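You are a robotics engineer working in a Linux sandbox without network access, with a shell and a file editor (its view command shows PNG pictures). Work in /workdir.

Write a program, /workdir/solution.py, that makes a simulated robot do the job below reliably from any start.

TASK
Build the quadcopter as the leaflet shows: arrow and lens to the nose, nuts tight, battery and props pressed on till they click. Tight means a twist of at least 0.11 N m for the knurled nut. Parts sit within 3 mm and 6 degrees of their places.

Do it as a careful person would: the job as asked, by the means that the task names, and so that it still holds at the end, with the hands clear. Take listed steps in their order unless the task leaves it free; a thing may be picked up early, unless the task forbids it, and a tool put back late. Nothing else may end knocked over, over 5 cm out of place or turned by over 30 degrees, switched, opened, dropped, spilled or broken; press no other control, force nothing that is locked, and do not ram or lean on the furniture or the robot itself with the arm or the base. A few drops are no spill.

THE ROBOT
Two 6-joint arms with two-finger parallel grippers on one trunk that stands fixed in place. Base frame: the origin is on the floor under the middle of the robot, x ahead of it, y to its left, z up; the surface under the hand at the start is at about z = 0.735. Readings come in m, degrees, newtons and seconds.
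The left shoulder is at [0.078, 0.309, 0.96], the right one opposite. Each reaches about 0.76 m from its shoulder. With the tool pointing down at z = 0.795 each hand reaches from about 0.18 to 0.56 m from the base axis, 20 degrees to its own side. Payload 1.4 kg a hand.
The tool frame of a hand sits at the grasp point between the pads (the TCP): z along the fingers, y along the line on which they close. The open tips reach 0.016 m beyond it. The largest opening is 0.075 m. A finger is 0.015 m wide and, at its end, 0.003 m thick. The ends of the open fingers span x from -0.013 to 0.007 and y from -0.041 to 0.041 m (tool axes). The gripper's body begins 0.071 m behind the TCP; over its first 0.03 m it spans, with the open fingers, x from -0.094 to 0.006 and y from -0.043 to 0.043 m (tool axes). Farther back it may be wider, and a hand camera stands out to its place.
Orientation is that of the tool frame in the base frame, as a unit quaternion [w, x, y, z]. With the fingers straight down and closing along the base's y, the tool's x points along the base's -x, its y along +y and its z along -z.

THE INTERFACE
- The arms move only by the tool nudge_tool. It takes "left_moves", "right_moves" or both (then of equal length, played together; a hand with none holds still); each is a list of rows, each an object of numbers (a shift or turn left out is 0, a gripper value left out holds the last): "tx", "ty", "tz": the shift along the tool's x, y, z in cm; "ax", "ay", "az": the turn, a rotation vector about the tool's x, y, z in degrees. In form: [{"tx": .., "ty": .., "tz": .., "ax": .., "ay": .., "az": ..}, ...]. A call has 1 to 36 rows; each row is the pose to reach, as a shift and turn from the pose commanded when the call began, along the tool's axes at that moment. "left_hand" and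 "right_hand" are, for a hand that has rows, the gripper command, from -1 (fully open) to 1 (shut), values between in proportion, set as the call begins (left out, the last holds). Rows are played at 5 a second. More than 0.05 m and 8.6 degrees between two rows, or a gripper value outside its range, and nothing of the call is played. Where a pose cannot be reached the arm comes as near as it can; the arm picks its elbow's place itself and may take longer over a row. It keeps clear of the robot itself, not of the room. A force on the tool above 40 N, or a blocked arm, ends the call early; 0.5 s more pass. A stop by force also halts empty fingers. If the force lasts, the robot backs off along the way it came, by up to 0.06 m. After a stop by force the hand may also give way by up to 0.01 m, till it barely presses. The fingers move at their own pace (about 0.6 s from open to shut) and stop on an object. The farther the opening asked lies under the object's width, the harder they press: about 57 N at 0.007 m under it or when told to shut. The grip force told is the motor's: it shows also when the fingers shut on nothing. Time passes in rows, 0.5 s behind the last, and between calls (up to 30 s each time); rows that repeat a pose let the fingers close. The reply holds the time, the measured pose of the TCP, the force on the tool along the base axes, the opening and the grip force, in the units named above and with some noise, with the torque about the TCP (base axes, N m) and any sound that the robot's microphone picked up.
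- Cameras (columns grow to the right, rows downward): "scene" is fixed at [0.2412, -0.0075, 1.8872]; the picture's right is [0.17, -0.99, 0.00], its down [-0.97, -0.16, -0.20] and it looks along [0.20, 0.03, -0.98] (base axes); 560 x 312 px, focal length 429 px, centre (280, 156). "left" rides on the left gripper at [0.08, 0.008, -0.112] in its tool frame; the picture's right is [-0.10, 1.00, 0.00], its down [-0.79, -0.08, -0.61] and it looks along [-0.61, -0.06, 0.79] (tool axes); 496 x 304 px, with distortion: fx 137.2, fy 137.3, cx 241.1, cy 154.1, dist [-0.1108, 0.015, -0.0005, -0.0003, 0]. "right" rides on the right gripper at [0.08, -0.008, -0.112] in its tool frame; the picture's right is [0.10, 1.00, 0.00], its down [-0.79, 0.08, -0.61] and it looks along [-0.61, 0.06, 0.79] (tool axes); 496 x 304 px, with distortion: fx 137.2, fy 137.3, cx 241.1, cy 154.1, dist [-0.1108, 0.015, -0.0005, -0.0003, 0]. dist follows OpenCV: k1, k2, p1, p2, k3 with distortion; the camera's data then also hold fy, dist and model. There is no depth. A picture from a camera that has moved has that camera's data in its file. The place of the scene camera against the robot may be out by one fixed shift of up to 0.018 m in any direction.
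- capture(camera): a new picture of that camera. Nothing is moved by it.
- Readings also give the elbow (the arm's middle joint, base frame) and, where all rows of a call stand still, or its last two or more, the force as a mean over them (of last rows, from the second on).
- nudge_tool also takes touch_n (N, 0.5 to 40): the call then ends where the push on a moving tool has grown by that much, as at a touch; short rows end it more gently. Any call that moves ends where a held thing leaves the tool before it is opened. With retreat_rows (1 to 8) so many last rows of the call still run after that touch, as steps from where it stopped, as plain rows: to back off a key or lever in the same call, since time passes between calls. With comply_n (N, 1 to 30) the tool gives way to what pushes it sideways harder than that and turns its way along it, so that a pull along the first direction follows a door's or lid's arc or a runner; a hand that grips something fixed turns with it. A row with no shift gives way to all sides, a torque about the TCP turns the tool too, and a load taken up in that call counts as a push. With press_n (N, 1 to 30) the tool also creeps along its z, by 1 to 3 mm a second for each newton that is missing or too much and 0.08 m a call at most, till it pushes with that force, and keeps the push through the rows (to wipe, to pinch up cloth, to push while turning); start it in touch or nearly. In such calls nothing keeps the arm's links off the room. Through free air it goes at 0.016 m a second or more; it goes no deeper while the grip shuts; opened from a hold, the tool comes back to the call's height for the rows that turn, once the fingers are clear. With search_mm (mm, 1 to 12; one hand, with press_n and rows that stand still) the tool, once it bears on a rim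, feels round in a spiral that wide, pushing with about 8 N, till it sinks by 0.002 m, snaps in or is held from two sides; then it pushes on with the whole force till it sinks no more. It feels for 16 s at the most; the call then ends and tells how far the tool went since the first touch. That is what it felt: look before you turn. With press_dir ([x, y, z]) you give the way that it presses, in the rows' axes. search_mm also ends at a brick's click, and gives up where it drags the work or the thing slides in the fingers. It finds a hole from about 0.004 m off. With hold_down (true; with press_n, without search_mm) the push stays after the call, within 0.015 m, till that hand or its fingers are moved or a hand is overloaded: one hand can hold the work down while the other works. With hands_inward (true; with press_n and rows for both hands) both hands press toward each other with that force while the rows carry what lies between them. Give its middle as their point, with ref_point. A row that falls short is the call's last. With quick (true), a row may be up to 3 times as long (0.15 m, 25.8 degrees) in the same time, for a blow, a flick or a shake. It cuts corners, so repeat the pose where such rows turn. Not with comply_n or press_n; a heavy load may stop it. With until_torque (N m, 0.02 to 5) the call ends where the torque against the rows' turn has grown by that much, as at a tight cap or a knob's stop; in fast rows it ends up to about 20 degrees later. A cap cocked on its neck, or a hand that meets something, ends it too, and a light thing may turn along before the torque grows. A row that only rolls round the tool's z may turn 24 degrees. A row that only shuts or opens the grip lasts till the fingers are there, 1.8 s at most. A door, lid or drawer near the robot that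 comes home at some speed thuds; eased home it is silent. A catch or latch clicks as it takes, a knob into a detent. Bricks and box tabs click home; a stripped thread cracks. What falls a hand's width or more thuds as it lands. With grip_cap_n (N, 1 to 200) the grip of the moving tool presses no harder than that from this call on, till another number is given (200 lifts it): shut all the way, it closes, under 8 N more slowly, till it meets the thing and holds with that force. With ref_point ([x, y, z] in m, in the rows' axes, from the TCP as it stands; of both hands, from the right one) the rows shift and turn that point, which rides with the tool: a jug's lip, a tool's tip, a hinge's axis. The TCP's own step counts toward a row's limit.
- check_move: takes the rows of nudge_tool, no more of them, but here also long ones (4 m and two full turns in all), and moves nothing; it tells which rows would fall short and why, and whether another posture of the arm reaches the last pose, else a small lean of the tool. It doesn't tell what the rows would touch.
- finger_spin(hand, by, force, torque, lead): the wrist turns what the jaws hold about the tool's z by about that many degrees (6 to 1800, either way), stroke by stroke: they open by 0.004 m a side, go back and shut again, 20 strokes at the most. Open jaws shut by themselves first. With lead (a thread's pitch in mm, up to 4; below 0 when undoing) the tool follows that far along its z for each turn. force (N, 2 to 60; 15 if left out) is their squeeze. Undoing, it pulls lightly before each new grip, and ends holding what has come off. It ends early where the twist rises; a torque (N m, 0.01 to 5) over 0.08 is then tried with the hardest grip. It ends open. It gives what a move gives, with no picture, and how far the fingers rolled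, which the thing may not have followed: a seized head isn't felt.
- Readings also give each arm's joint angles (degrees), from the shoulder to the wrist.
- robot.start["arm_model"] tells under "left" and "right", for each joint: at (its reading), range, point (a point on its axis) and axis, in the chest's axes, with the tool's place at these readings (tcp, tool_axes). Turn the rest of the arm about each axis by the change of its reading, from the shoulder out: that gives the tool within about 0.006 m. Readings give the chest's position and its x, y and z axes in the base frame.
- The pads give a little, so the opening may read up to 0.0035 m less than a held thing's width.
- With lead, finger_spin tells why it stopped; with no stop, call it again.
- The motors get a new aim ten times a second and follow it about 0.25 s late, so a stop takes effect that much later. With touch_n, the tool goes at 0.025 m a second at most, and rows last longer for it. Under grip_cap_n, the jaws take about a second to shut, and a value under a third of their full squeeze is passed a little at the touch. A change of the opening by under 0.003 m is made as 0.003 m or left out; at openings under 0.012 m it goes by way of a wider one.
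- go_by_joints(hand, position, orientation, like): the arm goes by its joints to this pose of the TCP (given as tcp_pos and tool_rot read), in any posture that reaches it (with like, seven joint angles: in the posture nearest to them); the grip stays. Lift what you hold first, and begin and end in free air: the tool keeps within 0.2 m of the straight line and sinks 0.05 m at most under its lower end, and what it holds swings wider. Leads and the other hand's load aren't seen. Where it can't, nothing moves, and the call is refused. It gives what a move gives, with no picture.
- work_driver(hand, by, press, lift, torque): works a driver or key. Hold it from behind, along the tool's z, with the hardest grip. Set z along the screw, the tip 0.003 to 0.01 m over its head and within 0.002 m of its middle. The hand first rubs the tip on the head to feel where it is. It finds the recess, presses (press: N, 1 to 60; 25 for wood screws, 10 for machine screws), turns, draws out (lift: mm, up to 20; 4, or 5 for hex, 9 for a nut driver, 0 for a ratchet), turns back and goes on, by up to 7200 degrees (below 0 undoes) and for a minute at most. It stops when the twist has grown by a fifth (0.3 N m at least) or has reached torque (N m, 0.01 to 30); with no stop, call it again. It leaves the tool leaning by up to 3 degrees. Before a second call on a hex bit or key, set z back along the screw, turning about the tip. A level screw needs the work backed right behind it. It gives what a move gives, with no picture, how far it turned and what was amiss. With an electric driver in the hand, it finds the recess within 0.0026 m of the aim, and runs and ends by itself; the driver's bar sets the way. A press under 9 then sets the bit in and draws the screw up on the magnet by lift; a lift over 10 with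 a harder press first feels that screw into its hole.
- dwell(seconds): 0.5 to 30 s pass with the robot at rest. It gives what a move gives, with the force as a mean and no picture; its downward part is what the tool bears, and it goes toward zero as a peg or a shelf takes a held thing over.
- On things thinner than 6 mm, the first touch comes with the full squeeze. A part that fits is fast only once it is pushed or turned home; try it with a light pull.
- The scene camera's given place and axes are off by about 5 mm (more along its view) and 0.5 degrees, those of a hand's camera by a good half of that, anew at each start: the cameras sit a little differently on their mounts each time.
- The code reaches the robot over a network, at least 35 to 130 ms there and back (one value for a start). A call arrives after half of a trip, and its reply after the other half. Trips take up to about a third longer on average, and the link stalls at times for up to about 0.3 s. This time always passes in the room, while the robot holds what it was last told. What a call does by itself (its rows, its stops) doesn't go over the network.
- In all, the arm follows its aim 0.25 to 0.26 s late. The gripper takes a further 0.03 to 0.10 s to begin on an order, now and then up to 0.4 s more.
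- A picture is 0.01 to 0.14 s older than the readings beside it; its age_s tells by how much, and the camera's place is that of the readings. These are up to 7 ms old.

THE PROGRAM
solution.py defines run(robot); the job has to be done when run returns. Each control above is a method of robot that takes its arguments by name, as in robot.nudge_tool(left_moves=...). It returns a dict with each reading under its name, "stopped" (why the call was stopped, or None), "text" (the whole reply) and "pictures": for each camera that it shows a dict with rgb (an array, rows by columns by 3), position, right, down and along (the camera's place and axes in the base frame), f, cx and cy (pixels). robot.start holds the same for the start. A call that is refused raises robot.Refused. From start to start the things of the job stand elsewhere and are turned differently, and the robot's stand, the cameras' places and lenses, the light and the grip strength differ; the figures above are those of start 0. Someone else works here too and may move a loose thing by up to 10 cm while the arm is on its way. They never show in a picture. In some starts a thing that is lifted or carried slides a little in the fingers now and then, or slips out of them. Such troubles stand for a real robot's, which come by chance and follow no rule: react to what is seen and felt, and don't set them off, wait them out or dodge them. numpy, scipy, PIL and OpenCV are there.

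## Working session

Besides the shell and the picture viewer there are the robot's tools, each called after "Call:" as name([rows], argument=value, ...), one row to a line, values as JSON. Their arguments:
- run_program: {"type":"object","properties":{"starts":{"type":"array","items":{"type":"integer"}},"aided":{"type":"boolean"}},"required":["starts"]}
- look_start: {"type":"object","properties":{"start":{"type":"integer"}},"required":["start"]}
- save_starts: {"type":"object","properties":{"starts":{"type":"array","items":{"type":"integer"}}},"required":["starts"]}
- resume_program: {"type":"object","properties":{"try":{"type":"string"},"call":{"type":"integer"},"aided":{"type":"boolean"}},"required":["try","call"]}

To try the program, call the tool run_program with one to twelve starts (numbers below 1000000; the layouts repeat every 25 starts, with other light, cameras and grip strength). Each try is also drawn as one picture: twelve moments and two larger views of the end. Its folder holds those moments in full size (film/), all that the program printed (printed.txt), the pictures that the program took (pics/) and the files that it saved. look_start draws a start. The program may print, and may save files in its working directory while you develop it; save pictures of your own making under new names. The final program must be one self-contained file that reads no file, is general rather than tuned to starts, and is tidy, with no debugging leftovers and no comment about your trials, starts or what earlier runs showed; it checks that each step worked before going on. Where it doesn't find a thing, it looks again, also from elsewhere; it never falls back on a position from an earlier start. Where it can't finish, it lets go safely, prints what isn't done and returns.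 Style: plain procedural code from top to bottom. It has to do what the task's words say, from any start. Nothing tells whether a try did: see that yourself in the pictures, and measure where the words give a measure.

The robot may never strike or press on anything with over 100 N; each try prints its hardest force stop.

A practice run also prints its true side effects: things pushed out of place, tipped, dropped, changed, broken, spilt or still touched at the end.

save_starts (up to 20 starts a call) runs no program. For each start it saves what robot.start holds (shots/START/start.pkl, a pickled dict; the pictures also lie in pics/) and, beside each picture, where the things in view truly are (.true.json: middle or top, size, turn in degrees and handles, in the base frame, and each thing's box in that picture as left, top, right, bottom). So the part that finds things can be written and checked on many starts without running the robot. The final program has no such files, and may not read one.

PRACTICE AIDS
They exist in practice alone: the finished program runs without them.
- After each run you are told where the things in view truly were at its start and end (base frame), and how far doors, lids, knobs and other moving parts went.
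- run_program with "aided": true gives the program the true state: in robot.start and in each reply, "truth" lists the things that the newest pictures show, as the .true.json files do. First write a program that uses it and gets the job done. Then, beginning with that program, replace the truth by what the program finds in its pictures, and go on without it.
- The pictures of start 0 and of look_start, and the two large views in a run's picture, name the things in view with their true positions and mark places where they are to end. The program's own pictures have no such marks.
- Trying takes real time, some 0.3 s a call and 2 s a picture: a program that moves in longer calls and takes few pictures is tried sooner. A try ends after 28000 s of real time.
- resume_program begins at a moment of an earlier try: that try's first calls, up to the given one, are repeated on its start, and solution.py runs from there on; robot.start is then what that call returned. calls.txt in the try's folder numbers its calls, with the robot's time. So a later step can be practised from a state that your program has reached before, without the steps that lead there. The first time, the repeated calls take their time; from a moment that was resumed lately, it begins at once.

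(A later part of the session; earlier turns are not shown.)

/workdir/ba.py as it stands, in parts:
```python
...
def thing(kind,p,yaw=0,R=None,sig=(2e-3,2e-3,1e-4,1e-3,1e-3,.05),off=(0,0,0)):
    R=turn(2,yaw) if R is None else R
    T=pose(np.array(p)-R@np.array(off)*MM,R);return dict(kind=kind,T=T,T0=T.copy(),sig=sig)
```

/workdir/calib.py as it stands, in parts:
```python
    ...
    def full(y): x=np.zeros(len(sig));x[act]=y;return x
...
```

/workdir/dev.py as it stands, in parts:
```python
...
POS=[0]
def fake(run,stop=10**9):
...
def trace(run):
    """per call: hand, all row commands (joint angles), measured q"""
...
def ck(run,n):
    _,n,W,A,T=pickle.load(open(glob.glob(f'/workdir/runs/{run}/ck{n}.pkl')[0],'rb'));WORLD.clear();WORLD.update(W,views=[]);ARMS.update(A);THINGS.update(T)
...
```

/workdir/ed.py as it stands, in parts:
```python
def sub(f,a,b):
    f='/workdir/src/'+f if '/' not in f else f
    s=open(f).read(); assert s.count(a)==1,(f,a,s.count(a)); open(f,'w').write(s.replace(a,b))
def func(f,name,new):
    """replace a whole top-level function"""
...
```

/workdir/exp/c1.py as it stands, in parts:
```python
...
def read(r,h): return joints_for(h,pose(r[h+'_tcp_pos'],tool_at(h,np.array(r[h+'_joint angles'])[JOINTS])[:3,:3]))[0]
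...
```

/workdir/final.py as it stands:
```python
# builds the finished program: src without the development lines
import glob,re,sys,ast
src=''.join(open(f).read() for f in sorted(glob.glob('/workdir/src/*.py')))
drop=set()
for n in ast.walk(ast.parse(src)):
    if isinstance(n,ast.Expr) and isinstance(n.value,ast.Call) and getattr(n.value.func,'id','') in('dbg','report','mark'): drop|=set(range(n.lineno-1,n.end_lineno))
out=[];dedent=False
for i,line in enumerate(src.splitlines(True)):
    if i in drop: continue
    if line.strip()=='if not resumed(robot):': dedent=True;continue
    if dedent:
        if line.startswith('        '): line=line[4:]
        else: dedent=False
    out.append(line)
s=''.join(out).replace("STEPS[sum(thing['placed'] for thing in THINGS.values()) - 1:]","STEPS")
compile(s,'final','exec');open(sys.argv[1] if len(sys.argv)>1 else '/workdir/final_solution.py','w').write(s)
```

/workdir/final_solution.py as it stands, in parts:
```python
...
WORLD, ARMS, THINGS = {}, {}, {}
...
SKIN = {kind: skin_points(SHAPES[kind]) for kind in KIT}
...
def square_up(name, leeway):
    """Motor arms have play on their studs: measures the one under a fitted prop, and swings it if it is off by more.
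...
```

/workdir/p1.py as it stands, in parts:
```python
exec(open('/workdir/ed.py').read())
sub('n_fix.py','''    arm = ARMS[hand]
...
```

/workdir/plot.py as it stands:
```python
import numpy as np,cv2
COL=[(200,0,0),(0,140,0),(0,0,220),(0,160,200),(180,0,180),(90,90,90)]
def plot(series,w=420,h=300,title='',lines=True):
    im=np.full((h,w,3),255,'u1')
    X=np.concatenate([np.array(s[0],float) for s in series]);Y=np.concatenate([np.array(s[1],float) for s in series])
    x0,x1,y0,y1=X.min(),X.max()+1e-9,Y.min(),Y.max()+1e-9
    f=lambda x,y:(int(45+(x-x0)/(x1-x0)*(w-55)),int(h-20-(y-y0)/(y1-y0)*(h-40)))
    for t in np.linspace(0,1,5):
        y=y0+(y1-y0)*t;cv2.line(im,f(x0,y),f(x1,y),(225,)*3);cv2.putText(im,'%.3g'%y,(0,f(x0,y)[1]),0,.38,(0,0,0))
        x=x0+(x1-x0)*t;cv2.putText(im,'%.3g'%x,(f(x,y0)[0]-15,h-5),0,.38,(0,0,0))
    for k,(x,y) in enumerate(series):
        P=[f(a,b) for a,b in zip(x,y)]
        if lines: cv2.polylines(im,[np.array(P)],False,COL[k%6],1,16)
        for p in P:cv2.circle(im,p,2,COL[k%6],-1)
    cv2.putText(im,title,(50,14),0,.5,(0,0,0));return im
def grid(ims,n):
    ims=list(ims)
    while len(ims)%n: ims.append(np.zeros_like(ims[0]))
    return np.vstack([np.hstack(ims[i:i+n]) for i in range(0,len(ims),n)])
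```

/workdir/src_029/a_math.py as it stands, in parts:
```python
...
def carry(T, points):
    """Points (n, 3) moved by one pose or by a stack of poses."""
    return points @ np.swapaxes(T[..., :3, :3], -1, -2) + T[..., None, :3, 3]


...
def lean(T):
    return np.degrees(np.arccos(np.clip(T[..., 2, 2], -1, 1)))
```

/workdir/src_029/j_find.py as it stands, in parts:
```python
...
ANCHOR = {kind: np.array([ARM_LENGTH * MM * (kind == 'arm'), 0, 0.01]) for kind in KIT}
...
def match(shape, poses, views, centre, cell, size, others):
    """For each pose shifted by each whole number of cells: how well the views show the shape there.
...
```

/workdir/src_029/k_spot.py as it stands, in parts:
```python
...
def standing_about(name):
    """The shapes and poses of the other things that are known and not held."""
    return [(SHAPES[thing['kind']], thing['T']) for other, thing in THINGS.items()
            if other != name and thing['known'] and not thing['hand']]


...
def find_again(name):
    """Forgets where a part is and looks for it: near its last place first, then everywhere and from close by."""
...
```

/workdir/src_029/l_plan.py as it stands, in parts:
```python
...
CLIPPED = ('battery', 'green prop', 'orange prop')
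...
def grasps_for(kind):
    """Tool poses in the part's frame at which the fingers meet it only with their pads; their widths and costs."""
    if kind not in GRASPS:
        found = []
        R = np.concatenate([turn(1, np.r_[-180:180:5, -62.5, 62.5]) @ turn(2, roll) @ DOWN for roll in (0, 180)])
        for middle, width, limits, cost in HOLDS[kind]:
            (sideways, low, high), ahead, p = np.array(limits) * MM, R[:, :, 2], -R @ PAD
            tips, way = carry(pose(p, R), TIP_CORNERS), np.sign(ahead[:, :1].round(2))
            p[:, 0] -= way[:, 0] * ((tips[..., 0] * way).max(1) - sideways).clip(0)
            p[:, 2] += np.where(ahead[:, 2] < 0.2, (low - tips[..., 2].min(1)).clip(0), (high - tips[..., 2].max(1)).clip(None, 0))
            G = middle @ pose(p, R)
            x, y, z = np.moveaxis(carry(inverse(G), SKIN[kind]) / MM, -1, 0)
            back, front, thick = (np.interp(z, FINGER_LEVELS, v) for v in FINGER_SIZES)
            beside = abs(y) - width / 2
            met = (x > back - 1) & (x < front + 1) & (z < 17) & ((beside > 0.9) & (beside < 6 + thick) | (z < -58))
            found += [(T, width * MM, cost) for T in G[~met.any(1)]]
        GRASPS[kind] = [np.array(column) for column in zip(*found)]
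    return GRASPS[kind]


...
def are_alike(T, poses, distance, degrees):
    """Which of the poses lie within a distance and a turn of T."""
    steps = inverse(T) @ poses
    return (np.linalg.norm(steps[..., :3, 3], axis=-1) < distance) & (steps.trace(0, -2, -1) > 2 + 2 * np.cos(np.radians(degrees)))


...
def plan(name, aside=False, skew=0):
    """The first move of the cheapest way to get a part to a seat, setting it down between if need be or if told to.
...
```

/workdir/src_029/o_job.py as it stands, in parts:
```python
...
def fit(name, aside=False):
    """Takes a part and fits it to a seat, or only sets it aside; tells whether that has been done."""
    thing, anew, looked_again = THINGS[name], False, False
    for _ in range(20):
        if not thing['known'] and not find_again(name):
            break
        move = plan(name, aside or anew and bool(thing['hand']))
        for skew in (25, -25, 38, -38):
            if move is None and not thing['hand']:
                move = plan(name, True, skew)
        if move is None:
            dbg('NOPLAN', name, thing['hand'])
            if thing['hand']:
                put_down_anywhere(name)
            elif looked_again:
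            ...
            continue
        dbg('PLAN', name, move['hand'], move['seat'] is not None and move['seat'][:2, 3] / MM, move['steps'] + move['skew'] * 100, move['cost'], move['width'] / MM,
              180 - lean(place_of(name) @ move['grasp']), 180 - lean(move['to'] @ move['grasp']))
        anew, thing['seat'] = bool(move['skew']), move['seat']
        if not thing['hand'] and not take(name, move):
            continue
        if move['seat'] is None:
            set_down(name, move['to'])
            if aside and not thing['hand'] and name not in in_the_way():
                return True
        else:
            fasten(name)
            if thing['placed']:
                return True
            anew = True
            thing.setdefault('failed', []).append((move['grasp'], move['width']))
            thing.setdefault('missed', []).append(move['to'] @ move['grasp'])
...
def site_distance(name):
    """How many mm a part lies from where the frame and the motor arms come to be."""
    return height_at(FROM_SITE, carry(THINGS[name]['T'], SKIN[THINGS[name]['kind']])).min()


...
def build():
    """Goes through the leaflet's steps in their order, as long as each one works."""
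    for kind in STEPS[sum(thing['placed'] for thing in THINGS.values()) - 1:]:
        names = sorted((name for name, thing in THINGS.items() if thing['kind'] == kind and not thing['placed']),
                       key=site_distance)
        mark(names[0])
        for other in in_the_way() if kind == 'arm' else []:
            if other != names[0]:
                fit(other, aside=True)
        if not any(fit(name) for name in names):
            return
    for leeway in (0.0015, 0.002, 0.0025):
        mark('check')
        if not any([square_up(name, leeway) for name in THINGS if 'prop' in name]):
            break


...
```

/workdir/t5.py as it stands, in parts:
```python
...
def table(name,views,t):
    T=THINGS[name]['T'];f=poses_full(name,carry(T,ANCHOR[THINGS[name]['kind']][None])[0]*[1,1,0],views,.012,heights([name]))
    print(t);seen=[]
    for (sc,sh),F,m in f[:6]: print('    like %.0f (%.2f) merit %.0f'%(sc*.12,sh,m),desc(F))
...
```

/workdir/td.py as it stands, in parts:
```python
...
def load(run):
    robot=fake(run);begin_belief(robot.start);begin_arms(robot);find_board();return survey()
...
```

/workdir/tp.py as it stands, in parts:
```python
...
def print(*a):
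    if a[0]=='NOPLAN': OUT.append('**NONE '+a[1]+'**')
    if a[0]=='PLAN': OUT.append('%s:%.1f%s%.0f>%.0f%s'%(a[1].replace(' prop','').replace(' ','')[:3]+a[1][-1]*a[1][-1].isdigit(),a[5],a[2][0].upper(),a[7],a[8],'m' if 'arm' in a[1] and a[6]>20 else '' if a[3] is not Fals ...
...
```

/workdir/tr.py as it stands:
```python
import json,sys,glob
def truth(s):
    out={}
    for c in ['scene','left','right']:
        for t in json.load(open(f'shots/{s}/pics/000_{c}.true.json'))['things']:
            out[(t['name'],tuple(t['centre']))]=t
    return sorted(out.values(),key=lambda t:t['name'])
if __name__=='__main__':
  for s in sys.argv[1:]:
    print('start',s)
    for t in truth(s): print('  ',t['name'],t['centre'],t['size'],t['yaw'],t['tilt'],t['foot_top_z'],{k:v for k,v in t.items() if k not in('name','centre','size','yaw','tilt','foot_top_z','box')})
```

```bash
cd /workdir && grep -h "MARK end" runs/02[6-9]_*/out.txt | sed 's/.*t=\([0-9]*\) real=\([0-9]*\)/\1 \2/' | sort -n | tail -5; cat ed.py; sed -n 1,60p dev.py | cut -c1-200; grep -n "felt_force" src/*.py | grep -v dbg; grep -n -A12 "def outline_samples" src/*.py | cut -c1-190; grep -n "perfect" src/*.py | cut -c1-220
```

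```text
3449 8203
3502 7834
3521 7831
3582 8423
3763 8313
def sub(f,a,b):
    f='/workdir/src/'+f if '/' not in f else f
    s=open(f).read(); assert s.count(a)==1,(f,a,s.count(a)); open(f,'w').write(s.replace(a,b))
def func(f,name,new):
    """replace a whole top-level function"""
    import re
    f='/workdir/src/'+f if '/' not in f else f
    s=open(f).read();m=re.search(r'^def %s\(.*?(?=^\S|\Z)'%name,s.replace('\n)','\n )'),re.S|re.M)
    i=s.index('def %s('%name);j=i+1
    m=re.search(r'\n\n\n(?=\S)',s[i:]);j=i+m.start()+1 if m else len(s)
    open(f,'w').write(s[:i]+new.strip('\n')+'\n'+s[j:] if new.strip() else s[:i]+s[j+2:])
import pickle,json,time,sys,os,glob
for f in sorted(glob.glob('/workdir/src/*.py')): exec(compile(open(f).read(),f,'exec'))
dbg=lambda *a: print(*a)
from plot import grid,plot
np.set_printoptions(precision=2,suppress=True,linewidth=200)
def show(fn,im): cv2.imwrite(fn,np.ascontiguousarray(im[:,:,::-1]))
def zoom(view,P,size,n=480,pts=(),g=.6):
    P=np.array(P,float);C=view['T'][:3,3];a=unit(P-C);r=unit(np.cross(a,[1e-3,0,1]));d=np.cross(a,r);s=size/n
    u,v=np.meshgrid(np.arange(n)-n/2,np.arange(n)-n/2)
    uv=project(view,P+u[...,None]*r*s+v[...,None]*d*s).astype('f4')
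    im=(255*np.clip(cv2.remap(view['image'],uv[...,0],uv[...,1],cv2.INTER_CUBIC)*.7,0,1)**g).astype('u1')
    for px,col in pts:
        if not len(px): continue
        R=rays_through(view,px);R=R[R@a>.1];X=R*(np.linalg.norm(P-C)/(R@a))[:,None]
        for x,y in zip(X@r/s+n/2,X@d/s+n/2):
            if 0<x<n and 0<y<n: cv2.circle(im,(int(x*8),int(y*8)),7,col,-1,16,3)
    return im
def outline(view,scene=None):
    sc=list((scene or view['scene']).values());s=outline_samples(view,sc,[i for i in range(len(sc)) if i!=1])
    return s['pixel'] if s else np.zeros((0,2))
def over(view,P=None,size=.12,n=480,scene=None,text=''):
    px=outline(view,scene)
    if P is not None: im=zoom(view,P,size,n,[(px,(255,0,0))])
    else:
        k=n/304;im=cv2.resize((255*np.clip(view['image']*.7,0,1)**.6).astype('u1'),None,fx=k,fy=k,interpolation=cv2.INTER_CUBIC)
        for x,y in (px+.5)*k-.5: cv2.circle(im,(int(x*8),int(y*8)),6,(255,0,0),-1,16,3)
    cv2.putText(im,str(text),(4,16),0,.5,(255,255,0),1);return im
TW=np.array([1e3]*3+[57.3]*3)
import types
def unpack(r):
    if isinstance(r,str): return r
    r=dict(r)
    if r.get('pictures'): r['pictures']={c:{**p,'rgb':cv2.imdecode(p['rgb'],1)} for c,p in r['pictures'].items()}
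    return r
class Refused(Exception): pass
class End(Exception): pass
POS=[0]
def fake(run,stop=10**9):
    start,log=pickle.load(open(glob.glob(f'/workdir/runs/{run}/log.pkl')[0],'rb'))[:2];POS[0]=0
    def wrap(name):
        def call(**kw):
            if POS[0]>=min(len(log),stop): raise End('end')
            n,k,r=log[POS[0]]
            if n!=name: raise End(f'diverged at {POS[0]}: {n} logged, {name} asked')
            POS[0]+=1
            if isinstance(r,str): raise Refused(r)
            return unpack(r)
        return call
    return types.SimpleNamespace(start=unpack(start),Refused=Refused,log=log,**{n:wrap(n) for n in('nudge_tool','capture','go_by_joints','check_move','finger_spin','dwell')})
def pics(run,calls,crop=(0,304,100,400),k=1.5,fn='v/a.png',per=4):
    log=fake(run).log;ims=[];base=base_of(run)
    for c in calls:
        while log[c-1-base][0]!='capture': c+=1
        p=list(log[c-1-base][2]['pictures'].values())[0]
        im=cv2.resize(cv2.imdecode(p['rgb'],1)[crop[0]:crop[1],crop[2]:crop[3]],None,fx=k,fy=k,interpolation=cv2.INTER_CUBIC)
        cv2.putText(im,str(c),(4,16),0,.5,(255,255,0),1);ims.append(im)
    while len(ims)%min(per,len(ims)): ims.append(ims[0]*0)
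    show(fn,np.vstack([np.hstack(ims[i:i+per]) for i in range(0,len(ims),per)]))
def replay(run,stop):
    """re-run that try's own solution.py on its log up to a call; gives its globals"""
src/i_move.py:96:def felt_force(hand):
src/d_cam.py:48:def outline_samples(view, scene, wanted):
src/d_cam.py-49-    """Points on the visible outlines of the wanted things, with the colours on both sides."""
src/d_cam.py-50-    eye, found = view['T'][:3, 3], []
src/d_cam.py-51-    for k in wanted:
src/d_cam.py-52-        shape, T = scene[k]
src/d_cam.py-53-        a, b, s, f, g = shape['edges'].T
src/d_cam.py-54-        o = (eye - T[:3, 3]) @ T[:3, :3]
src/d_cam.py-55-        facing = shape['planes'][..., :3] @ o + shape['planes'][..., 3] > 0
src/d_cam.py-56-        edge = np.nonzero(facing[s, f] != facing[s, g])[0]
src/d_cam.py-57-        A, B = shape['points'][a[edge]], shape['points'][b[edge]]
src/d_cam.py-58-        length = np.linalg.norm(B - A, axis=1)
src/d_cam.py-59-        closest = A + (B - A) * np.clip(((o - A) * (B - A)).sum(1) / (length ** 2 + 1e-12), 0, 1)[:, None]
src/d_cam.py-60-        count = np.ceil(length / np.linalg.norm(closest - o, axis=1) * view['f'][0] / 2).clip(1, 250).astype(int)
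src/j_find.py:85:    Also gives what a perfect likeness would score without a shift.
src/j_find.py:88:    total, perfect = np.zeros((len(poses), size, size // 2 + 1), np.complex64), np.zeros(len(poses))
src/j_find.py:101:            perfect[i] += ((telling + abs(edges)) * np.maximum(weight, 0.3 * weight.max())).sum()
src/j_find.py:103:    return fft.fftshift(fft.irfft2(total, (size, size)), axes=(1, 2)), perfect
src/k_spot.py:63:    """How well the views show the part at T: the score, and its share of a perfect one."""
src/k_spot.py:69:        scores, (perfect,) = match(shape, [T], [view], middle, cell, size + size % 2, standing_about(name))
src/k_spot.py:72:        whole += perfect
src/k_spot.py:99:        scores, perfect = match(shape, poses, views, carry(poses[0], ANCHOR[kind][None])[0], cell, size,
```

```bash
cd /workdir && python3 final.py && python3 - <<'E'
import ast,re
s=open('final_solution.py').read()
print(len(s.splitlines()),'lines',len(s),'chars')
for i,l in enumerate(s.splitlines(),1):
    if len(l)>126: print(i,len(l),l.strip()[:70])
t=ast.parse(s)
print(ast.get_docstring(t))
for l in s.splitlines():
    if '#' in l: print(l.strip()[:150])
E
```

```text
2520 lines 121875 chars
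1286 127 outcomes.append((min(fits['board'][1], share) * (count > 40), (WORLD['
1575 131 p[:, 2] += np.where(ahead[:, 2] < 0.2, (low - tips[..., 2].min(1)).cli
1684 131 return (np.linalg.norm(steps[..., :3, 3], axis=-1) < distance) & (step
None
# ---------------------------------------------------------------- poses
# ---------------------------------------------------------------- shapes made of convex solids
# ---------------------------------------------------------------- the kit, measured in mm
# ---------------------------------------------------------------- pictures
# ---------------------------------------------------------------- the arms' geometry
# ---------------------------------------------------------------- what is believed, and how surely
# One Kalman filter holds the robot's place against the board, each arm's reading errors and every part's pose.
# ---------------------------------------------------------------- fitting the shapes to the pictures
# ---------------------------------------------------------------- heights of all that stands on the table
# ---------------------------------------------------------------- moving arms with soft, sticky joints
# A joint moves only when its command leads by some degrees: more under load, and not the same to both sides.
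# ---------------------------------------------------------------- finding parts
# For each colour: its hue, the hue's leeway (degrees) and the least strength that counts.
# For each kind: its telling colour, how far that lies from its origin, the turn that leaves it the same, its ways to lie.
# ---------------------------------------------------------------- planning how to take a part and where to put it
# Ways to hold each kind: the middle between the pads (they close along its y), the width there, how far from that
# middle the fingertips may go sideways, down and up (mm), and a cost.
# Where each kind belongs, by what steps it may be turned there, and how high above that it is still free (mm).
# ---------------------------------------------------------------- taking and setting down
# ---------------------------------------------------------------- fitting a held part
# Where to try, in turn: along the camera's view, which is the least sure way, and across it.
# Half the length and width of what first bears on the studs or the cradle (mm).
# ---------------------------------------------------------------- screwing a nut down
# ---------------------------------------------------------------- setting the motor arms square
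# The frame can turn by so many degrees to either side in its jig.
# ---------------------------------------------------------------- the job
```

```bash
cd /workdir && head -14 src/a_math.py; sed -n 60,82p src/d_cam.py | cut -c1-170; sed -n 96,104p src/k_spot.py | cut -c1-170; sed -n 92,102p src/i_move.py; sed -n 1284,1287p final_solution.py; sed -n 60,100p dev.py | grep -n -A8 "def ck" | cut -c1-200; cat mk.sh; grep -n "time_s" src/*.py
```

```text
import copy

import cv2
import numpy as np
from scipy import fft
from scipy.optimize import linprog
from scipy.spatial.transform import Rotation

# ---------------------------------------------------------------- poses

MM = 0.001
UP = np.array([0.0, 0.0, 1.0])


        count = np.ceil(length / np.linalg.norm(closest - o, axis=1) * view['f'][0] / 2).clip(1, 250).astype(int)
        i = np.repeat(np.arange(len(edge)), count)
        t = (np.arange(len(i)) - np.repeat(np.cumsum(count) - count, count) + 0.5) / count[i]
        local, step = A[i] + (B - A)[i] * t[:, None], (B - A)[i] / count[i, None]
        found.append(np.c_[np.full(len(i), k), s[edge][i], edge[i], t, local, carry(T, local), step @ T[:3, :3].T])
    found = np.concatenate(found)
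    found = found[in_picture(view, project(view, found[:, 7:10]), 3)]
    if not len(found):
        return None
    thing, solid, world = found[:, 0].astype(int), found[:, 1].astype(int), found[:, 7:10]
    pixel = project(view, world)
    along = (project(view, world + found[:, 10:] * 0.01) - pixel) * 100
    normal = unit(along)[:, ::-1] * [-1, 1]
    rays = rays_through(view, np.r_[pixel + 0.15 * normal, pixel - 0.15 * normal])
    depth, met, met_solid, colour = (v.reshape(2, -1) for v in cast(scene, eye, rays))
    own = (met == thing) & (met_solid == solid)
    inner, n = own[1].astype(int), np.arange(len(thing))
    normal *= (2 * inner - 1)[:, None]
    inside, outside = colour[inner, n], colour[1 - inner, n]
    keep = (own[0] != own[1]) & (inside != outside)
    for c in ('hand', 'none'):
        keep &= (outside != COLOUR_ID[c]) & (inside != COLOUR_ID[c])
    samples = {'thing': thing, 'solid': solid, 'edge': found[:, 2].astype(int), 't': found[:, 3],
    found = []
    for lying in LYING[kind]:
        poses = ground @ pose(R=turn(2, np.arange(0, symmetry, step))) @ lying
        scores, perfect = match(shape, poses, views, carry(poses[0], ANCHOR[kind][None])[0], cell, size,
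                                standing_about(name))
        scores, shifts = best_shifts(scores, cell, reach)
        tops = (scores >= np.roll(scores, 1)) & (scores >= np.roll(scores, -1))
        tops = [i for i in np.argsort(-scores) if tops[i]][:4 if kind in ('autopilot', 'camera') else 2]
        found += [(scores[i], shifted(poses[i], shifts[i])) for i in tops]
    stand, q = WORLD['stand'], ARMS[hand]['q']
    return both(stand[:3, :3]) @ joint_slopes(hand, q + angle_errors(hand, q), carry(inverse(stand), point[None])[0])


def felt_force(hand):
    reading = WORLD['reading']
    return WORLD['stand'][:3, :3] @ reading.get(hand + '_mean force', reading[hand + '_wrist_force'])


def joint_line(hand, a, b, mm=30.0, degrees=6.0):
    """Joint angles from a (left out) to b, in steps that move the tool by no more than that."""
        fits = digest(hand, picture)['fits']
        count, share, _ = take_in(hand, view, ['frame'], 2)
        outcomes.append((min(fits['board'][1], share) * (count > 40), (WORLD['stand'], WORLD['spread'], {**ARMS}, {**THINGS})))
        recall(copy.deepcopy(before))
29:def ck(run,n):
30-    _,n,W,A,T=pickle.load(open(glob.glob(f'/workdir/runs/{run}/ck{n}.pkl')[0],'rb'));WORLD.clear();WORLD.update(W,views=[]);ARMS.update(A);THINGS.update(T)
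31-def why(n):
32-    kind=THINGS[n]['kind'];G,w,c=grasps_for(kind);maps=terrain([n]);T=place_of(n)
33-    print(n,T[:3,3]*1e3,round(heading(T[:3,0])),round(lean(T)),len(G))
34-    for hand in SIDE:
35-        r=reach_costs(hand,T@G,.02);ok=np.isfinite(r);pick=ok.copy();pick[ok]=np.isfinite(room_costs(maps,T@G[ok],w[ok],False)) if ok.any() else []
36-        print(hand,'pick',ok.sum(),pick.sum(),end=' seats ')
37-        for S in free_seats(kind)[0][::max(1,len(free_seats(kind)[0])//8)]:
#!/bin/sh
cd /workdir; cat src/*.py $1 exp/harness.py > solution.py; python3 -m py_compile solution.py
```

```bash
cd /workdir && cp -r src src_029b 2>/dev/null; grep -n "'reading'\]* *[=,]\|reading=" src/*.py | cut -c1-200; python3 - <<'E'
exec(open('/workdir/ed.py').read())
sub('a_math.py','import copy\n','''"""Builds the quadcopter kit with two arms.

The parts are found by fitting their shapes to the pictures, taken with planned grasps (and set down between where
one grasp cannot do), fitted in the leaflet's order, and checked by sight, by the nuts' twist and by the clicks.
"""
import copy
''')
sub('d_cam.py',"depth, met, met_solid, colour = (v.reshape(2, -1)","_, met, met_solid, colour = (v.reshape(2, -1)")
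sub('k_spot.py',"""        scores, perfect = match(shape, poses, views, carry(poses[0], ANCHOR[kind][None])[0], cell, size,
                                standing_about(name))""","""        scores = match(shape, poses, views, carry(poses[0], ANCHOR[kind][None])[0], cell, size, standing_about(name))[0]""")
func('i_move.py','felt_force','')
open('exp/full.py','a').write('''

def felt_force(hand):
    reading = WORLD['reading']
    return WORLD['stand'][:3, :3] @ reading.get(hand + '_mean force', reading[hand + '_wrist_force'])
''')
sub('l_plan.py',"""            p[:, 2] += np.where(ahead[:, 2] < 0.2, (low - tips[..., 2].min(1)).clip(0), (high - tips[..., 2].max(1)).clip(None, 0))
""","""            raised, lowered = (low - tips[..., 2].min(1)).clip(0), (high - tips[..., 2].max(1)).clip(None, 0)
            p[:, 2] += np.where(ahead[:, 2] < 0.2, raised, lowered)
""")
sub('l_plan.py',"""    return (np.linalg.norm(steps[..., :3, 3], axis=-1) < distance) & (steps.trace(0, -2, -1) > 2 + 2 * np.cos(np.radians(degrees)))
""","""    near = np.linalg.norm(steps[..., :3, 3], axis=-1) < distance
    return near & (steps.trace(0, -2, -1) > 2 + 2 * np.cos(np.radians(degrees)))
""")
sub('j_find.py',"""        outcomes.append((min(fits['board'][1], share) * (count > 40), (WORLD['stand'], WORLD['spread'], {**ARMS}, {**THINGS})))
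""","""        belief = WORLD['stand'], WORLD['spread'], {**ARMS}, {**THINGS}
        outcomes.append((min(fits['board'][1], share) * (count > 40), belief))
""")
func('o_job.py','in_the_way','''
def in_the_way(kind):
    """The loose parts to be set aside before one of a kind is fitted.

    Motor arms need their site clear. The board may slide under a hard push, and would shove off what lies beside it.
    """
    loose = {name: thing for name, thing in THINGS.items() if thing['known'] and not thing['placed']}
    if kind in CLIPPED:
        return [name for name, thing in loose.items() if carry(thing['T'], SKIN[thing['kind']])[:, 2].min() < -0.004]
    return [name for name in loose if kind == 'arm' and site_distance(name) < 14]
''')
sub('o_job.py',"name not in in_the_way():","name not in in_the_way('arm'):")
sub('o_job.py',"""        for other in in_the_way() if kind == 'arm' else []:
            if other != names[0]:
                fit(other, aside=True)
        if not any(fit(name) for name in names):
            return
    for leeway in (0.0015, 0.002, 0.0025):
""","""        for other in in_the_way(kind):
            if other != names[0]:
                fit(other, aside=True)
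        fitted = next((name for name in names if fit(name)), None)
        if fitted is None:
            return
        if 'prop' in kind:
            square_up(fitted, 0.0015)
    for leeway in (0.002, 0.0025):
""")
sub('o_job.py',"""        if not thing['known'] and not find_again(name):
            break
        move = plan(""","""        if WORLD['reading']['time_s'] > PATIENCE or not thing['known'] and not find_again(name):
            break
        move = plan(""")
sub('o_job.py',"""# ---------------------------------------------------------------- the job

""","""# ---------------------------------------------------------------- the job

# After so many seconds no new attempt at a part is begun.
PATIENCE = 5400


""")
E
python3 - <<'E'
import glob,re,pickle
exec(open('/workdir/dev.py').read())
L=pickle.load(open('/workdir/runs/029_start174/log.pkl','rb'))
print('no time_s:',{n for n,k,r in L[1] if not isinstance(r,str) and 'time_s' not in r}, 'time_s' in L[0])
for d in sorted(glob.glob('/workdir/runs/02[6-9]_*')):
    run=d.split('/')[-1]
    out=[]
    for m in re.finditer(r'\[(\d+)\] MARK (battery|\w+ prop \d)',open(d+'/out.txt').read()):
        try: ck(run,int(m.group(1)))
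        except Exception as e: continue
        w=in_the_way('battery')
        if w: out.append((m.group(2),[(n,(THINGS[n]['T'][:3,3]*1e3).round().tolist(),round(lean(THINGS[n]['T']))) for n in w]))
    if out: print(run,int(run.split('start')[1])%25,out[0],len(out))
E
```

```text
src/f_belief.py:18:    WORLD.update(stand=pose((-0.53, 0, -0.747)), board=np.eye(4), reading=start, views=[], clicks=0)
src/f_belief.py:183:    WORLD['reading'] = reading
src/i_move.py:45:            reply = {**WORLD['reading'], 'heard': None, 'stopped': str(refusal)}
no time_s: {'capture'} True
026_start134 9 ('battery', [('green prop 1', [-223.0, -376.0, -12.0], 0)]) 4
026_start135 10 ('green prop 1', [('green prop 2', [7.0, -442.0, 7.0], 88)]) 3
026_start144 19 ('battery', [('orange prop 1', [-201.0, -437.0, 7.0], 90)]) 4
026_start148 23 ('battery', [('green prop 1', [10.0, -435.0, 7.0], 92)]) 4
026_start154 4 ('battery', [('orange prop 1', [-131.0, -455.0, 7.0], 149)]) 5
026_start167 17 ('battery', [('orange prop 2', [-191.0, -439.0, 7.0], 90)]) 5
027_start138 13 ('green prop 1', [('orange prop 1', [0.0, -448.0, 7.0], 90)]) 4
027_start141 16 ('battery', [('orange prop 1', [-13.0, -474.0, -12.0], 0)]) 5
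027_start150 0 ('battery', [('orange prop 2', [-74.0, -449.0, 8.0], 89)]) 3
027_start155 5 ('battery', [('green prop 2', [11.0, -433.0, 7.0], 92)]) 3
028_start130 5 ('battery', [('green prop 2', [11.0, -434.0, 8.0], 92)]) 4
028_start159 9 ('battery', [('green prop 1', [-221.0, -379.0, -12.0], 0)]) 4
028_start166 16 ('battery', [('orange prop 1', [-13.0, -473.0, -12.0], 0)]) 5
028_start175 0 ('green prop 2', [('orange prop 2', [-74.0, -450.0, 7.0], 88)]) 2
029_start163 13 ('battery', [('orange prop 1', [0.0, -448.0, 7.0], 88), ('orange prop 2', [-219.0, -219.0, 7.0], 88)]) 5
029_start169 19 ('battery', [('orange prop 1', [-201.0, -438.0, 7.0], 92)]) 4
029_start173 23 ('battery', [('green prop 2', [10.0, -435.0, 7.0], 92)]) 4
029_start179 4 ('battery', [('orange prop 1', [-132.0, -457.0, 8.0], 167)]) 5
029_start184 9 ('battery', [('green prop 1', [-222.0, -381.0, -12.0], 0)]) 4
029_start192 17 ('battery', [('orange prop 2', [-191.0, -439.0, 6.0], 91)]) 2
```

```bash
cd /workdir && sed -n 178,190p src/f_belief.py | cut -c1-170; sed -n 36,56p src/i_move.py | cut -c1-170; grep -n "capture" src/*.py | cut -c1-170; grep -n "note_reading\|def take_reading" src/*.py | cut -c1-150
python3 - <<'E'
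exec(open('/workdir/ed.py').read())
func('o_job.py','in_the_way','''
def in_the_way(kind):
    """The loose parts to be set aside before one of a kind is fitted.

    Motor arms need their site clear. The board may slide under a hard push, and shove what lies before it off the table.
    """
    loose = {name: thing for name, thing in THINGS.items() if thing['known'] and not thing['placed']}
    if kind in CLIPPED:
        least = {name: carry(thing['T'], SKIN[thing['kind']]).min(0) for name, thing in loose.items()}
        return [name for name, (x, _, z) in least.items() if x < -0.21 and z < -0.004]
    return [name for name in loose if kind == 'arm' and site_distance(name) < 14]
''')
E
python3 - <<'E'
import glob,re,pickle
exec(open('/workdir/dev.py').read())
for d in sorted(glob.glob('/workdir/runs/02[6-9]_*')):
    run=d.split('/')[-1]
    m=re.search(r'\[(\d+)\] MARK (battery)',open(d+'/out.txt').read())
    if not m: continue
    ck(run,int(m.group(1)))
    for n in in_the_way('battery'):
        t=time.time();mv=plan(n,True)
        print(run,int(run.split('start')[1])%25,n,(THINGS[n]['T'][:3,3]*1e3).round().tolist(),round(lean(THINGS[n]['T'])),mv and (mv['hand'],mv['steps'],round(float(mv['cost']),1),(mv['to'][:3,3]*1e3).round().tolist(),round(lean(mv['to']))),round(time.time()-t))
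        print('     as run:',[l[:90] for l in open(d+'/out.txt').read().splitlines() if 'PLAN '+n in l][:5])
E
```

```text
    arm['errors'][DRIFT:SAG] *= keep
    arm['q'] = q


def note_reading(reading):
    WORLD['reading'] = reading
    WORLD['clicks'] += any(sound in str(reading.get('heard')) for sound in ('snap', 'click'))
    for hand, arm in ARMS.items():
        note_motion(hand, read_angles(hand, reading))
        arm['opening'] = reading[hand + '_opening']
        rows += list(np.linspace(last, q, 2 + int(max(mm / 42, degrees / 7.5) / pace))[1:])
    for first in range(0, len(rows), 36):
        part = rows[first:first + 36]
        steps = inverse(tool_at(hand, arm['command'])) @ tool_at(hand, part)
        steps = np.c_[steps[:, :3, 3] * 100, Rotation.from_matrix(steps[:, :3, :3]).as_rotvec(degrees=True)]
        moves = [dict(zip(('tx', 'ty', 'tz', 'ax', 'ay', 'az'), step)) for step in steps.tolist()]
        try:
            reply = WORLD['robot'].nudge_tool(**{hand + '_moves': moves}, **options)
        except WORLD['robot'].Refused as refusal:
            reply = {**WORLD['reading'], 'heard': None, 'stopped': str(refusal)}
        note_reading(reply)
        arm['command'], WORLD['stopped'] = part[-1], reply['stopped'] or ''
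        if reply['stopped'] or 'out of reach' in reply['text']:
            dbg('cut short:', reply['stopped'] or 'out of reach')
            set_command(hand)
            return False
    return True


def friction_band(hand, q):
    return ARMS[hand]['friction'] + LOAD_FRICTION * abs(weight_torques(hand, q))
src/i_move.py:163:    view = digest(hand, WORLD['robot'].capture(camera=hand)['pictures'][hand])
src/j_find.py:126:    picture = WORLD['robot'].capture(camera=hand)['pictures'][hand]
src/f_belief.py:182:def note_reading(reading):
src/i_move.py:24:        note_reading(WORLD['robot'].go_by_joints(hand=hand, position=T[:3, 3].tolist(), orientation=[w, x, y, z],
src/i_move.py:46:        note_reading(reply)
026_start134 9 green prop 1 [-223.0, -376.0, -12.0] 0 ('right', 2, 6.6, [-170.0, -40.0, 0.0], 0) 5
     as run: ['[902] PLAN green prop 1 right False 2 2.9 14.4 20 20.0', '[908] PLAN green prop 1 right False 2 2.8 14.4 20 20.0', '[918] PLAN green prop 1 right False 2 3.8 14.4 20.0 20.0', '[924] PLAN green prop 1 right False 2 3.5 14.4 15.0 15.0', '[930] PLAN green prop 1 right False 2 4.4 14.4 29 62']
026_start144 19 orange prop 1 [-201.0, -437.0, 7.0] 90 ('right', 3, 7.1, [-162.0, 66.0, 7.0], 90) 20
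     as run: ['[893] PLAN orange prop 1 right False 3 5.4 20.0 2.0 0.99', '[907] PLAN orange prop 1 right False 2 3.6 14.4 51 40', '[921] PLAN orange prop 1 left (-95 95) 1 1.4 14.4 10.0 10.1']
026_start167 17 orange prop 2 [-191.0, -439.0, 7.0] 90 ('right', 2, 6.5, [-150.0, 0.0, 0.0], 0) 7
     as run: ['[1022] PLAN orange prop 2 right False 2 3.8 14.4 42 36', '[1039] PLAN orange prop 2 left (-95 95) 1 1.5 14.4 15.0 15.1']
028_start159 9 green prop 1 [-221.0, -379.0, -12.0] 0 ('right', 2, 6.6, [-170.0, -60.0, 0.0], 0) 5
     as run: ['[973] PLAN green prop 1 right False 2 2.8 14.4 20 20.0', '[979] PLAN green prop 1 right False 2 2.8 14.4 20.0 20.0', '[985] PLAN green prop 1 right False 2 2.8 14.4 20.0 20.0', '[995] PLAN green prop 1 right False 2 3.8 14.4 20 20.0', '[1001] PLAN green prop 1 right False 2 3.6 14.4 20 20.0']
029_start163 13 orange prop 2 [-219.0, -219.0, 7.0] 88 ('right', 3, 6.9, [-142.0, 86.0, 7.0], 90) 18
     as run: ['[822] PLAN orange prop 2 right False 3 7.0 20.0 2.6 9.0', '[836] PLAN orange prop 2 left False 2 5.1 14.4 36 55', '[852] PLAN orange prop 2 right (95 -95) 1 3.0 14.4 30 30']
029_start169 19 orange prop 1 [-201.0, -438.0, 7.0] 92 ('right', 3, 7.1, [-162.0, 106.0, 7.0], 90) 18
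     as run: ['[982] PLAN orange prop 1 right False 3 5.4 20.0 6.0 4.0', '[996] PLAN orange prop 1 left False 2 3.5 14.4 41 50', '[1012] PLAN orange prop 1 left (-95 95) 1 1.4 14.4 15.1 15.2']
029_start184 9 green prop 1 [-222.0, -381.0, -12.0] 0 ('right', 2, 6.7, [-170.0, -80.0, 0.0], 0) 6
     as run: ['[1150] PLAN green prop 1 right False 2 2.8 14.4 20.0 20.0']
029_start192 17 orange prop 2 [-191.0, -439.0, 6.0] 91 ('right', 2, 6.5, [-150.0, 0.0, 0.0], 0) 7
     as run: ['[989] PLAN orange prop 2 right False 2 3.7 14.4 46 45', '[998] PLAN orange prop 2 right False 2 3.0 14.4 48 45', '[1003] PLAN orange prop 2 left (-95 95) 1 1.5 14.4 15.0 15.1']
```

```bash
cd /workdir && awk -F'[][]' '$2>=972 && $2<=1075' runs/028_start159/out.txt | grep -v -E "rub|tuned" | cut -c1-170 | head -50; python3 tr.py 9 | grep -i prop
```

```text
[973] MARK green prop 1 t=2739 real=6438
[973] PLAN green prop 1 right False 2 2.8 14.4 20 20.0
[975] there? 106 0.15 0.25 ((0.29 178 (19.7 179)))
[979] PLAN green prop 1 right False 2 2.8 14.4 20.0 20.0
[981] there? 87 0.25 0.21 ((0.25 1.5 (12.3 2.8)))
[985] PLAN green prop 1 right False 2 2.8 14.4 20.0 20.0
[987] there? 87 0.33 0.21 ((0.54 148 (18.6 168)))
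[990] down (0.19 -0.64 -6.7 -0.28 -0.14 0.35) (-2.5 0.20 7.7) (-19.4 17.2 139 2.8 84 -26)
[991] down (0.18 -0.53 -6.3 -0.24 -0.14 0.26) (-3.9 0.09 13.1) (-19.4 17.3 139 2.7 84 -26)
[992] down (0.28 -0.35 -6.3 -0.25 -0.13 0.26) (-4.3 0.99 12.9) (-19.4 17.3 139 2.7 84 -26)
[993] the fingers have met something beside green prop 1
[995] PLAN green prop 1 right False 2 3.8 14.4 20 20.0
[997] there? 83 0.33 0.42 ((0.55 0.78 (12.6 2.7)))
[1001] PLAN green prop 1 right False 2 3.6 14.4 20 20.0
[1003] there? 90 0.37 0.37 ((0.52 0.75 (12.9 179)))
[1007] PLAN green prop 1 right False 2 3.6 14.4 20 20.0
[1009] there? 90 0.44 0.38 ((0.50 0.80 (12.5 179)))
[1012] down (0.71 -0.58 -7.4 -0.16 -0.36 0.14) (1.4 0.60 2.7) (-13.3 48 94 55 98 -17.1)
[1013] down (0.71 -0.57 -7.1 -0.04 -0.39 0.20) (0.63 0.80 3.9) (-13.3 48 94 55 98 -17.0)
[1014] down (1.1 0.49 -6.9 -0.18 -0.38 -0.08) (1.5 0.50 3.8) (-13.5 48 94 55 98 -17.4)
[1015] the fingers have met something beside green prop 1
[1017] PLAN green prop 1 right False 2 4.4 14.4 20.0 20.0
[1019] there? 105 0.43 0.09 ((0.36 1.4 (11.7 179)))
[1023] PLAN green prop 1 right False 2 4.4 14.4 20.0 20.0
[1025] there? 105 0.44 0.10 ((0.37 1.4 (11.7 178)))
[1029] PLAN green prop 1 right False 2 4.3 14.4 20 20.0
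[1031] there? 91 0.45 0.41 ((0.50 0.69 (12.2 0.89)))
[1034] down (0.92 0.05 -7.0 -0.19 -0.20 0.07) (-1.1 2.6 2.5) (-13.6 48 94 55 98 -17.5)
[1035] down (1.0 -0.91 -6.6 -0.30 -0.58 -0.13) (-1.5 0.60 3.7) (-13.4 48 94 55 98 -17.5)
[1036] down (1.0 -0.23 -6.9 -0.18 -0.51 -0.06) (0.93 0.20 4.3) (-13.5 48 94 55 98 -17.5)
[1037] the fingers have met something beside green prop 1
[1039] PLAN green prop 1 right False 2 5.4 14.4 0.01 0.00
[1041] there? 94 0.37 0.32 ((0.47 0.28 (11.8 0.53)))
[1045] PLAN green prop 1 right False 2 5.1 14.4 20.0 20.0
[1047] there? 106 0.41 0.06 ((0.32 0.95 (11.6 1.2)))
[1051] PLAN green prop 1 right False 2 5.1 14.4 20.0 20.0
[1053] there? 106 0.40 0.07 ((0.34 0.83 (11.9 178)))
[1056] down (-0.69 -0.26 -6.7 -0.15 -0.14 0.44) (-2.8 0.40 7.9) (-21 17.8 138 2.8 85 -25)
[1057] down (-0.62 -0.06 -6.5 0.00 0.05 0.25) (-5.1 0.80 11.1) (-21 17.7 139 2.4 85 -25)
[1058] down (-0.73 -0.14 -6.4 0.07 0.15 0.06) (-3.4 -0.10 11.9) (-21 17.7 139 2.2 85 -25)
[1059] the fingers have met something beside green prop 1
[1061] PLAN green prop 1 right False 2 6.2 14.4 0.01 0.00
[1063] there? 95 0.37 0.26 ((0.49 0.71 (12.5 180)))
[1067] PLAN green prop 1 right False 2 6.3 14.4 30 30
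[1069] there? 105 0.40 0.07 ((0.30 1.1 (12.7 1.1)))
[1073] PLAN green prop 1 right False 2 6.3 14.4 30 30
[1075] there? 106 0.28 0.08 ((0.28 1.3 (12.4 1.3)))
   green push-on prop [0.486, -0.253, 0.754] [0.127, 0.015, 0.02] 153.0 90 [0.746, 0.763] {}
   orange push-on prop [0.4, -0.375, 0.757] [0.127, 0.015, 0.02] -90.0 0 [0.747, 0.766] {}
```

```bash
cd /workdir && python3 final.py solution.py && python3 - <<'E'
import ast,builtins,symtable,re
s=open('solution.py').read()
g={};exec(compile(s,'solution','exec'),g)
def walk(t):
    for c in t.get_children():
        for sym in c.get_symbols():
            if sym.is_global() and sym.get_name() not in g and not hasattr(builtins,sym.get_name()): print('undefined',c.get_name(),sym.get_name())
        walk(c)
walk(symtable.symtable(s,'s','exec'))
t=ast.parse(s)
used={n.id for n in ast.walk(t) if isinstance(n,ast.Name) and isinstance(n.ctx,ast.Load)}
print('unused top',[k for k in g if not k.startswith('__') and k not in used and k!='run'])
for f in ast.walk(t):
    if isinstance(f,ast.FunctionDef):
        st={n.id for n in ast.walk(f) if isinstance(n,ast.Name) and isinstance(n.ctx,ast.Store)}|{a.arg for a in f.args.args}
        ld={n.id for n in ast.walk(f) if isinstance(n,ast.Name) and isinstance(n.ctx,ast.Load)}
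        if st-ld-{'_'}: print('unused local',f.name,st-ld-{'_'})
print(max(map(len,s.splitlines())), re.findall(r'dbg|mark\(|report\(|resumed|open\(|pickle|truth|print\(.*',s))
E
tail -62 solution.py; sed -n 60,75p dev.py | cut -c1-200
```

```text
unused top []
125 ["print(f'The {hand} arm would not take its measured pose as a command: {refusal}')", "print('Not done: the project board was not found, so nothing was built.')", "print('Not done: ' + ', '.join(undone) + '.' if undone else 'The quadcopter is built.')"]
    tools = shifted(tools, -points[..., 2].min(1, keepdims=True) * UP)
    fall = (-headroom(maps, tools, thing['width'] + 0.005)).clip(0)
    parts = shifted(tools, fall[:, None] * UP) @ thing['T']
    costs = fall / 0.003 + lean(parts) / 30 + reach_costs(hand, tools, 0.02) + 10 * np.linalg.norm(spots, axis=1)
    costs[(height_at(maps[8], points) != 0).any(1) | (height_at(FROM_SITE, points) < 16).any(1)] += 100
    set_down(name, parts[costs.argmin()])


def site_distance(name):
    """How many mm a part lies from where the frame and the motor arms come to be."""
    return height_at(FROM_SITE, carry(THINGS[name]['T'], SKIN[THINGS[name]['kind']])).min()


def in_the_way(kind):
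    """The loose parts to be set aside before one of a kind is fitted.

    Motor arms need their site clear. The board may slide under a hard push, and shove what lies before it off the table.
    """
    loose = {name: thing for name, thing in THINGS.items() if thing['known'] and not thing['placed']}
    if kind in CLIPPED:
        least = {name: carry(thing['T'], SKIN[thing['kind']]).min(0) for name, thing in loose.items()}
        return [name for name, (x, _, z) in least.items() if x < -0.21 and z < -0.004]
    return [name for name in loose if kind == 'arm' and site_distance(name) < 14]


STEPS = ['arm'] * 4 + ['clamp', 'driver', 'camera', 'autopilot', 'deck'] + ['nut'] * 4 + ['battery'] + [
    'green prop', 'orange prop'] * 2


def build():
    """Goes through the leaflet's steps in their order, as long as each one works."""
    for kind in STEPS:
        names = sorted((name for name, thing in THINGS.items() if thing['kind'] == kind and not thing['placed']),
                       key=site_distance)
        for other in in_the_way(kind):
            if other != names[0]:
                fit(other, aside=True)
        fitted = next((name for name in names if fit(name)), None)
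        if fitted is None:
            return
        if 'prop' in kind:
            square_up(fitted, 0.0015)
    for leeway in (0.002, 0.0025):
        if not any([square_up(name, leeway) for name in THINGS if 'prop' in name]):
            break


def run(robot):
    begin_belief(robot.start)
    begin_arms(robot)
    if not find_board():
        print('Not done: the project board was not found, so nothing was built.')
        return
    find_parts(survey())
    for name, thing in THINGS.items():
        if not thing['known']:
            find_again(name)
    build()
    for hand in SIDE:
        travel(hand, PARKED)
    undone = [name for name, thing in THINGS.items() if name != 'frame' and not thing.get('fast')]
    print('Not done: ' + ', '.join(undone) + '.' if undone else 'The quadcopter is built.')
    """re-run that try's own solution.py on its log up to a call; gives its globals"""
    src=open(f'/workdir/runs/{run}/solution.py').read().split('# ======== development harness')[0]
    g={'print':lambda *a,**k:None,'TW':TW};exec(src,g)
    try: g['run'](fake(run,stop))
    except End as e: print(e)
    for k in('WORLD','ARMS','THINGS'): globals()[k].clear();globals()[k].update(g[k])
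    return g
def rerun(run,stop=10**9,patch=''):
    """that try's own solution (with its harness, prints off) on its log; patch may wrap functions"""
    d=glob.glob(f'/workdir/runs/{run}')[0];os.makedirs('/tmp/dry',exist_ok=True);cwd=os.getcwd();os.chdir('/tmp/dry')
    g={};exec(open(d+'/solution.py').read(),g);g.update(print=lambda *a,**k:None,say=print,POS=POS);exec(patch,g)
    try: g['_run'](g['_proxy'](fake(run,stop)))
    except End as e: print(e)
    os.chdir(cwd)
    for k in('WORLD','ARMS','THINGS'): globals()[k].clear();globals()[k].update(g[k])
    return g
```

```bash
cd /workdir
rm -rf src_029b; cp -r src src_030; cat > /tmp/rp.py <<'E'
import sys
exec(open('/workdir/dev.py').read())
run=sys.argv[1]
g={};exec(compile(open('/workdir/solution.py').read(),'solution','exec'),g)
r=fake(run);worst=[0]
for n in ('nudge_tool',):
    def wrap(f):
        def call(**kw):
            k=r.log[POS[0]][1]
            for key in kw:
                if key.endswith('_moves') and key in k and len(k[key])==len(kw[key]):
                    d=max(abs(a[c]-b[c]) for a,b in zip(kw[key],k[key]) for c in a)
                    if d>max(worst[0],.05): worst[0]=d;print('differs at',POS[0],d,flush=True)
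            return f(**kw)
        return call
    setattr(r,n,wrap(getattr(r,n)))
try: g['run'](r)
except End as e: print(e)
print(run,POS[0],[n for n,t in g['THINGS'].items() if t['placed']])
E
(timeout 560 python3 /tmp/rp.py 029_start174 > /tmp/rp1.txt 2>&1 &  timeout 560 python3 /tmp/rp.py 029_start173 > /tmp/rp2.txt 2>&1; wait); tail -n8 /tmp/rp1.txt /tmp/rp2.txt
```

```text
==> /tmp/rp1.txt <==
diverged at 42: dwell logged, nudge_tool asked
029_start174 42 ['frame']

==> /tmp/rp2.txt <==
diverged at 42: dwell logged, nudge_tool asked
029_start173 42 ['frame']
```

```bash
cd /workdir && cat exp/harness.py | cut -c1-220
```

```text
# ======== development harness
import pickle, time, traceback, types, builtins, glob, os
_LOG = []
_T0 = time.time()
_BASE = [0]
TW = np.array([1e3] * 3 + [57.3] * 3)
def _short(x):
    if isinstance(x, (np.ndarray, tuple, list)): return '(' + ' '.join(_short(v) for v in x) + ')'
    return ('%.0f' if abs(x) > 20 else '%.1f' if abs(x) > 1 else '%.2f') % x if isinstance(x, (float, np.floating)) else str(x)
def print(*a, **k):
    open('out.txt', 'a').write('[%d] ' % (len(_LOG) + _BASE[0]) + ' '.join(map(_short, a)) + '\n')
dbg = lambda *a: print(*a)
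def _pack(r):
    r = dict(r)
    if r.get('pictures'):
        r['pictures'] = {c: {**p, 'rgb': cv2.imencode('.png', p['rgb'])[1]} for c, p in r['pictures'].items()}
    return r
def _proxy(robot):
    def wrap(name):
        def call(**kw):
            t0 = time.time()
            if t0 - _T0 > 9300: raise RuntimeError('real-time cap of the practice harness')
            try: r = getattr(robot, name)(**kw)
            except robot.Refused as e:
                _LOG.append((name, kw, str(e))); raise
            _LOG.append((name, kw, {**_pack(r), 'real': time.time() - t0}))
            for line in r.get('text', '').splitlines():
                if name != 'capture' and not line.startswith(('left_', 'right_', 'time_s', 'chest', 'stops so', 'left joints', 'right joints', 'truth')): print('TEXT', line[:170])
            return r
        return call
    return types.SimpleNamespace(start=robot.start, Refused=robot.Refused, **{n: wrap(n) for n in
        ('nudge_tool', 'capture', 'go_by_joints', 'check_move', 'finger_spin', 'dwell')})
def _key(r): return np.r_[r['time_s'] / 1000, r['left_tcp_pos'], r['right_tcp_pos']]
def mark(tag):
    if _LOG and _LOG[-1][0] == 'capture': note_reading(WORLD['robot'].dwell(seconds=.5))
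    n = len(_LOG) + _BASE[0]
    things = {k: {a: b for a, b in t.items() if a != 'tops'} for k, t in THINGS.items()}
    pickle.dump((_key(WORLD['reading']), n, {k: v for k, v in WORLD.items() if k not in ('robot', 'bare', 'views', 'reading')}, ARMS, things), open('ck%d.pkl' % n, 'wb'))
    print('MARK', tag, 't=%.0f real=%.0f' % (WORLD['reading']['time_s'], time.time() - _T0))
def resumed(robot):
    if robot.start['time_s'] < 1: return False
    cks = [(np.abs(pickle.load(open(f, 'rb'))[0] - _key(robot.start)).max(), f) for f in glob.glob('/workdir/runs/*/ck*.pkl')]
    d, f = min(cks); _, n, W, A, T = pickle.load(open(f, 'rb'))
    WORLD.update({'clicks': 0, **W}, robot=robot, views=[]); ARMS.update(A); THINGS.update(T); _BASE[0] = n
    note_reading(robot.start); print('RESUMED', f, d * 1e3); open('from.txt', 'w').write(f)
    return True
_run = run
def run(robot):
    np.set_printoptions(precision=2, suppress=True, linewidth=200)
    try: _run(_proxy(robot))
    except Exception: print(traceback.format_exc()); builtins.print(traceback.format_exc()[-600:])
    finally:
        pickle.dump((_pack(robot.start), _LOG), open('log.pkl', 'wb'))
        print('real %.0f s cpu %.0f s' % (time.time() - _T0, time.process_time()))
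```

```bash
cd /workdir && python3 - <<'E'
s=open('/tmp/rp.py').read()
s=s.replace("try: g['run'](r)","""_w=g['in_the_way']
def w(kind):
    if r.log[POS[0]][0]=='dwell': g['note_reading'](r.dwell(seconds=.5))
    return _w(kind)
g['in_the_way']=w
try: g['run'](r)""")
open('/tmp/rp.py','w').write(s)
E
export OMP_NUM_THREADS=1 OPENBLAS_NUM_THREADS=1; (timeout 560 python3 /tmp/rp.py 029_start174 > /tmp/rp1.txt 2>&1 &  timeout 560 python3 /tmp/rp.py 029_start173 > /tmp/rp2.txt 2>&1; wait); tail -n8 /tmp/rp1.txt /tmp/rp2.txt
```

```text
==> /tmp/rp1.txt <==
diverged at 710: dwell logged, nudge_tool asked
029_start174 710 ['frame', 'arm 1', 'arm 2', 'arm 3', 'arm 4', 'clamp', 'driver', 'camera', 'autopilot', 'deck', 'nut 1', 'nut 2', 'nut 3', 'nut 4', 'battery', 'green prop 2']

==> /tmp/rp2.txt <==
diverged at 887: dwell logged, nudge_tool asked
029_start173 887 ['frame', 'arm 1', 'arm 2', 'arm 3', 'arm 4', 'clamp', 'driver', 'camera', 'autopilot', 'deck', 'nut 1', 'nut 2', 'nut 3', 'nut 4', 'battery', 'green prop 1']
```

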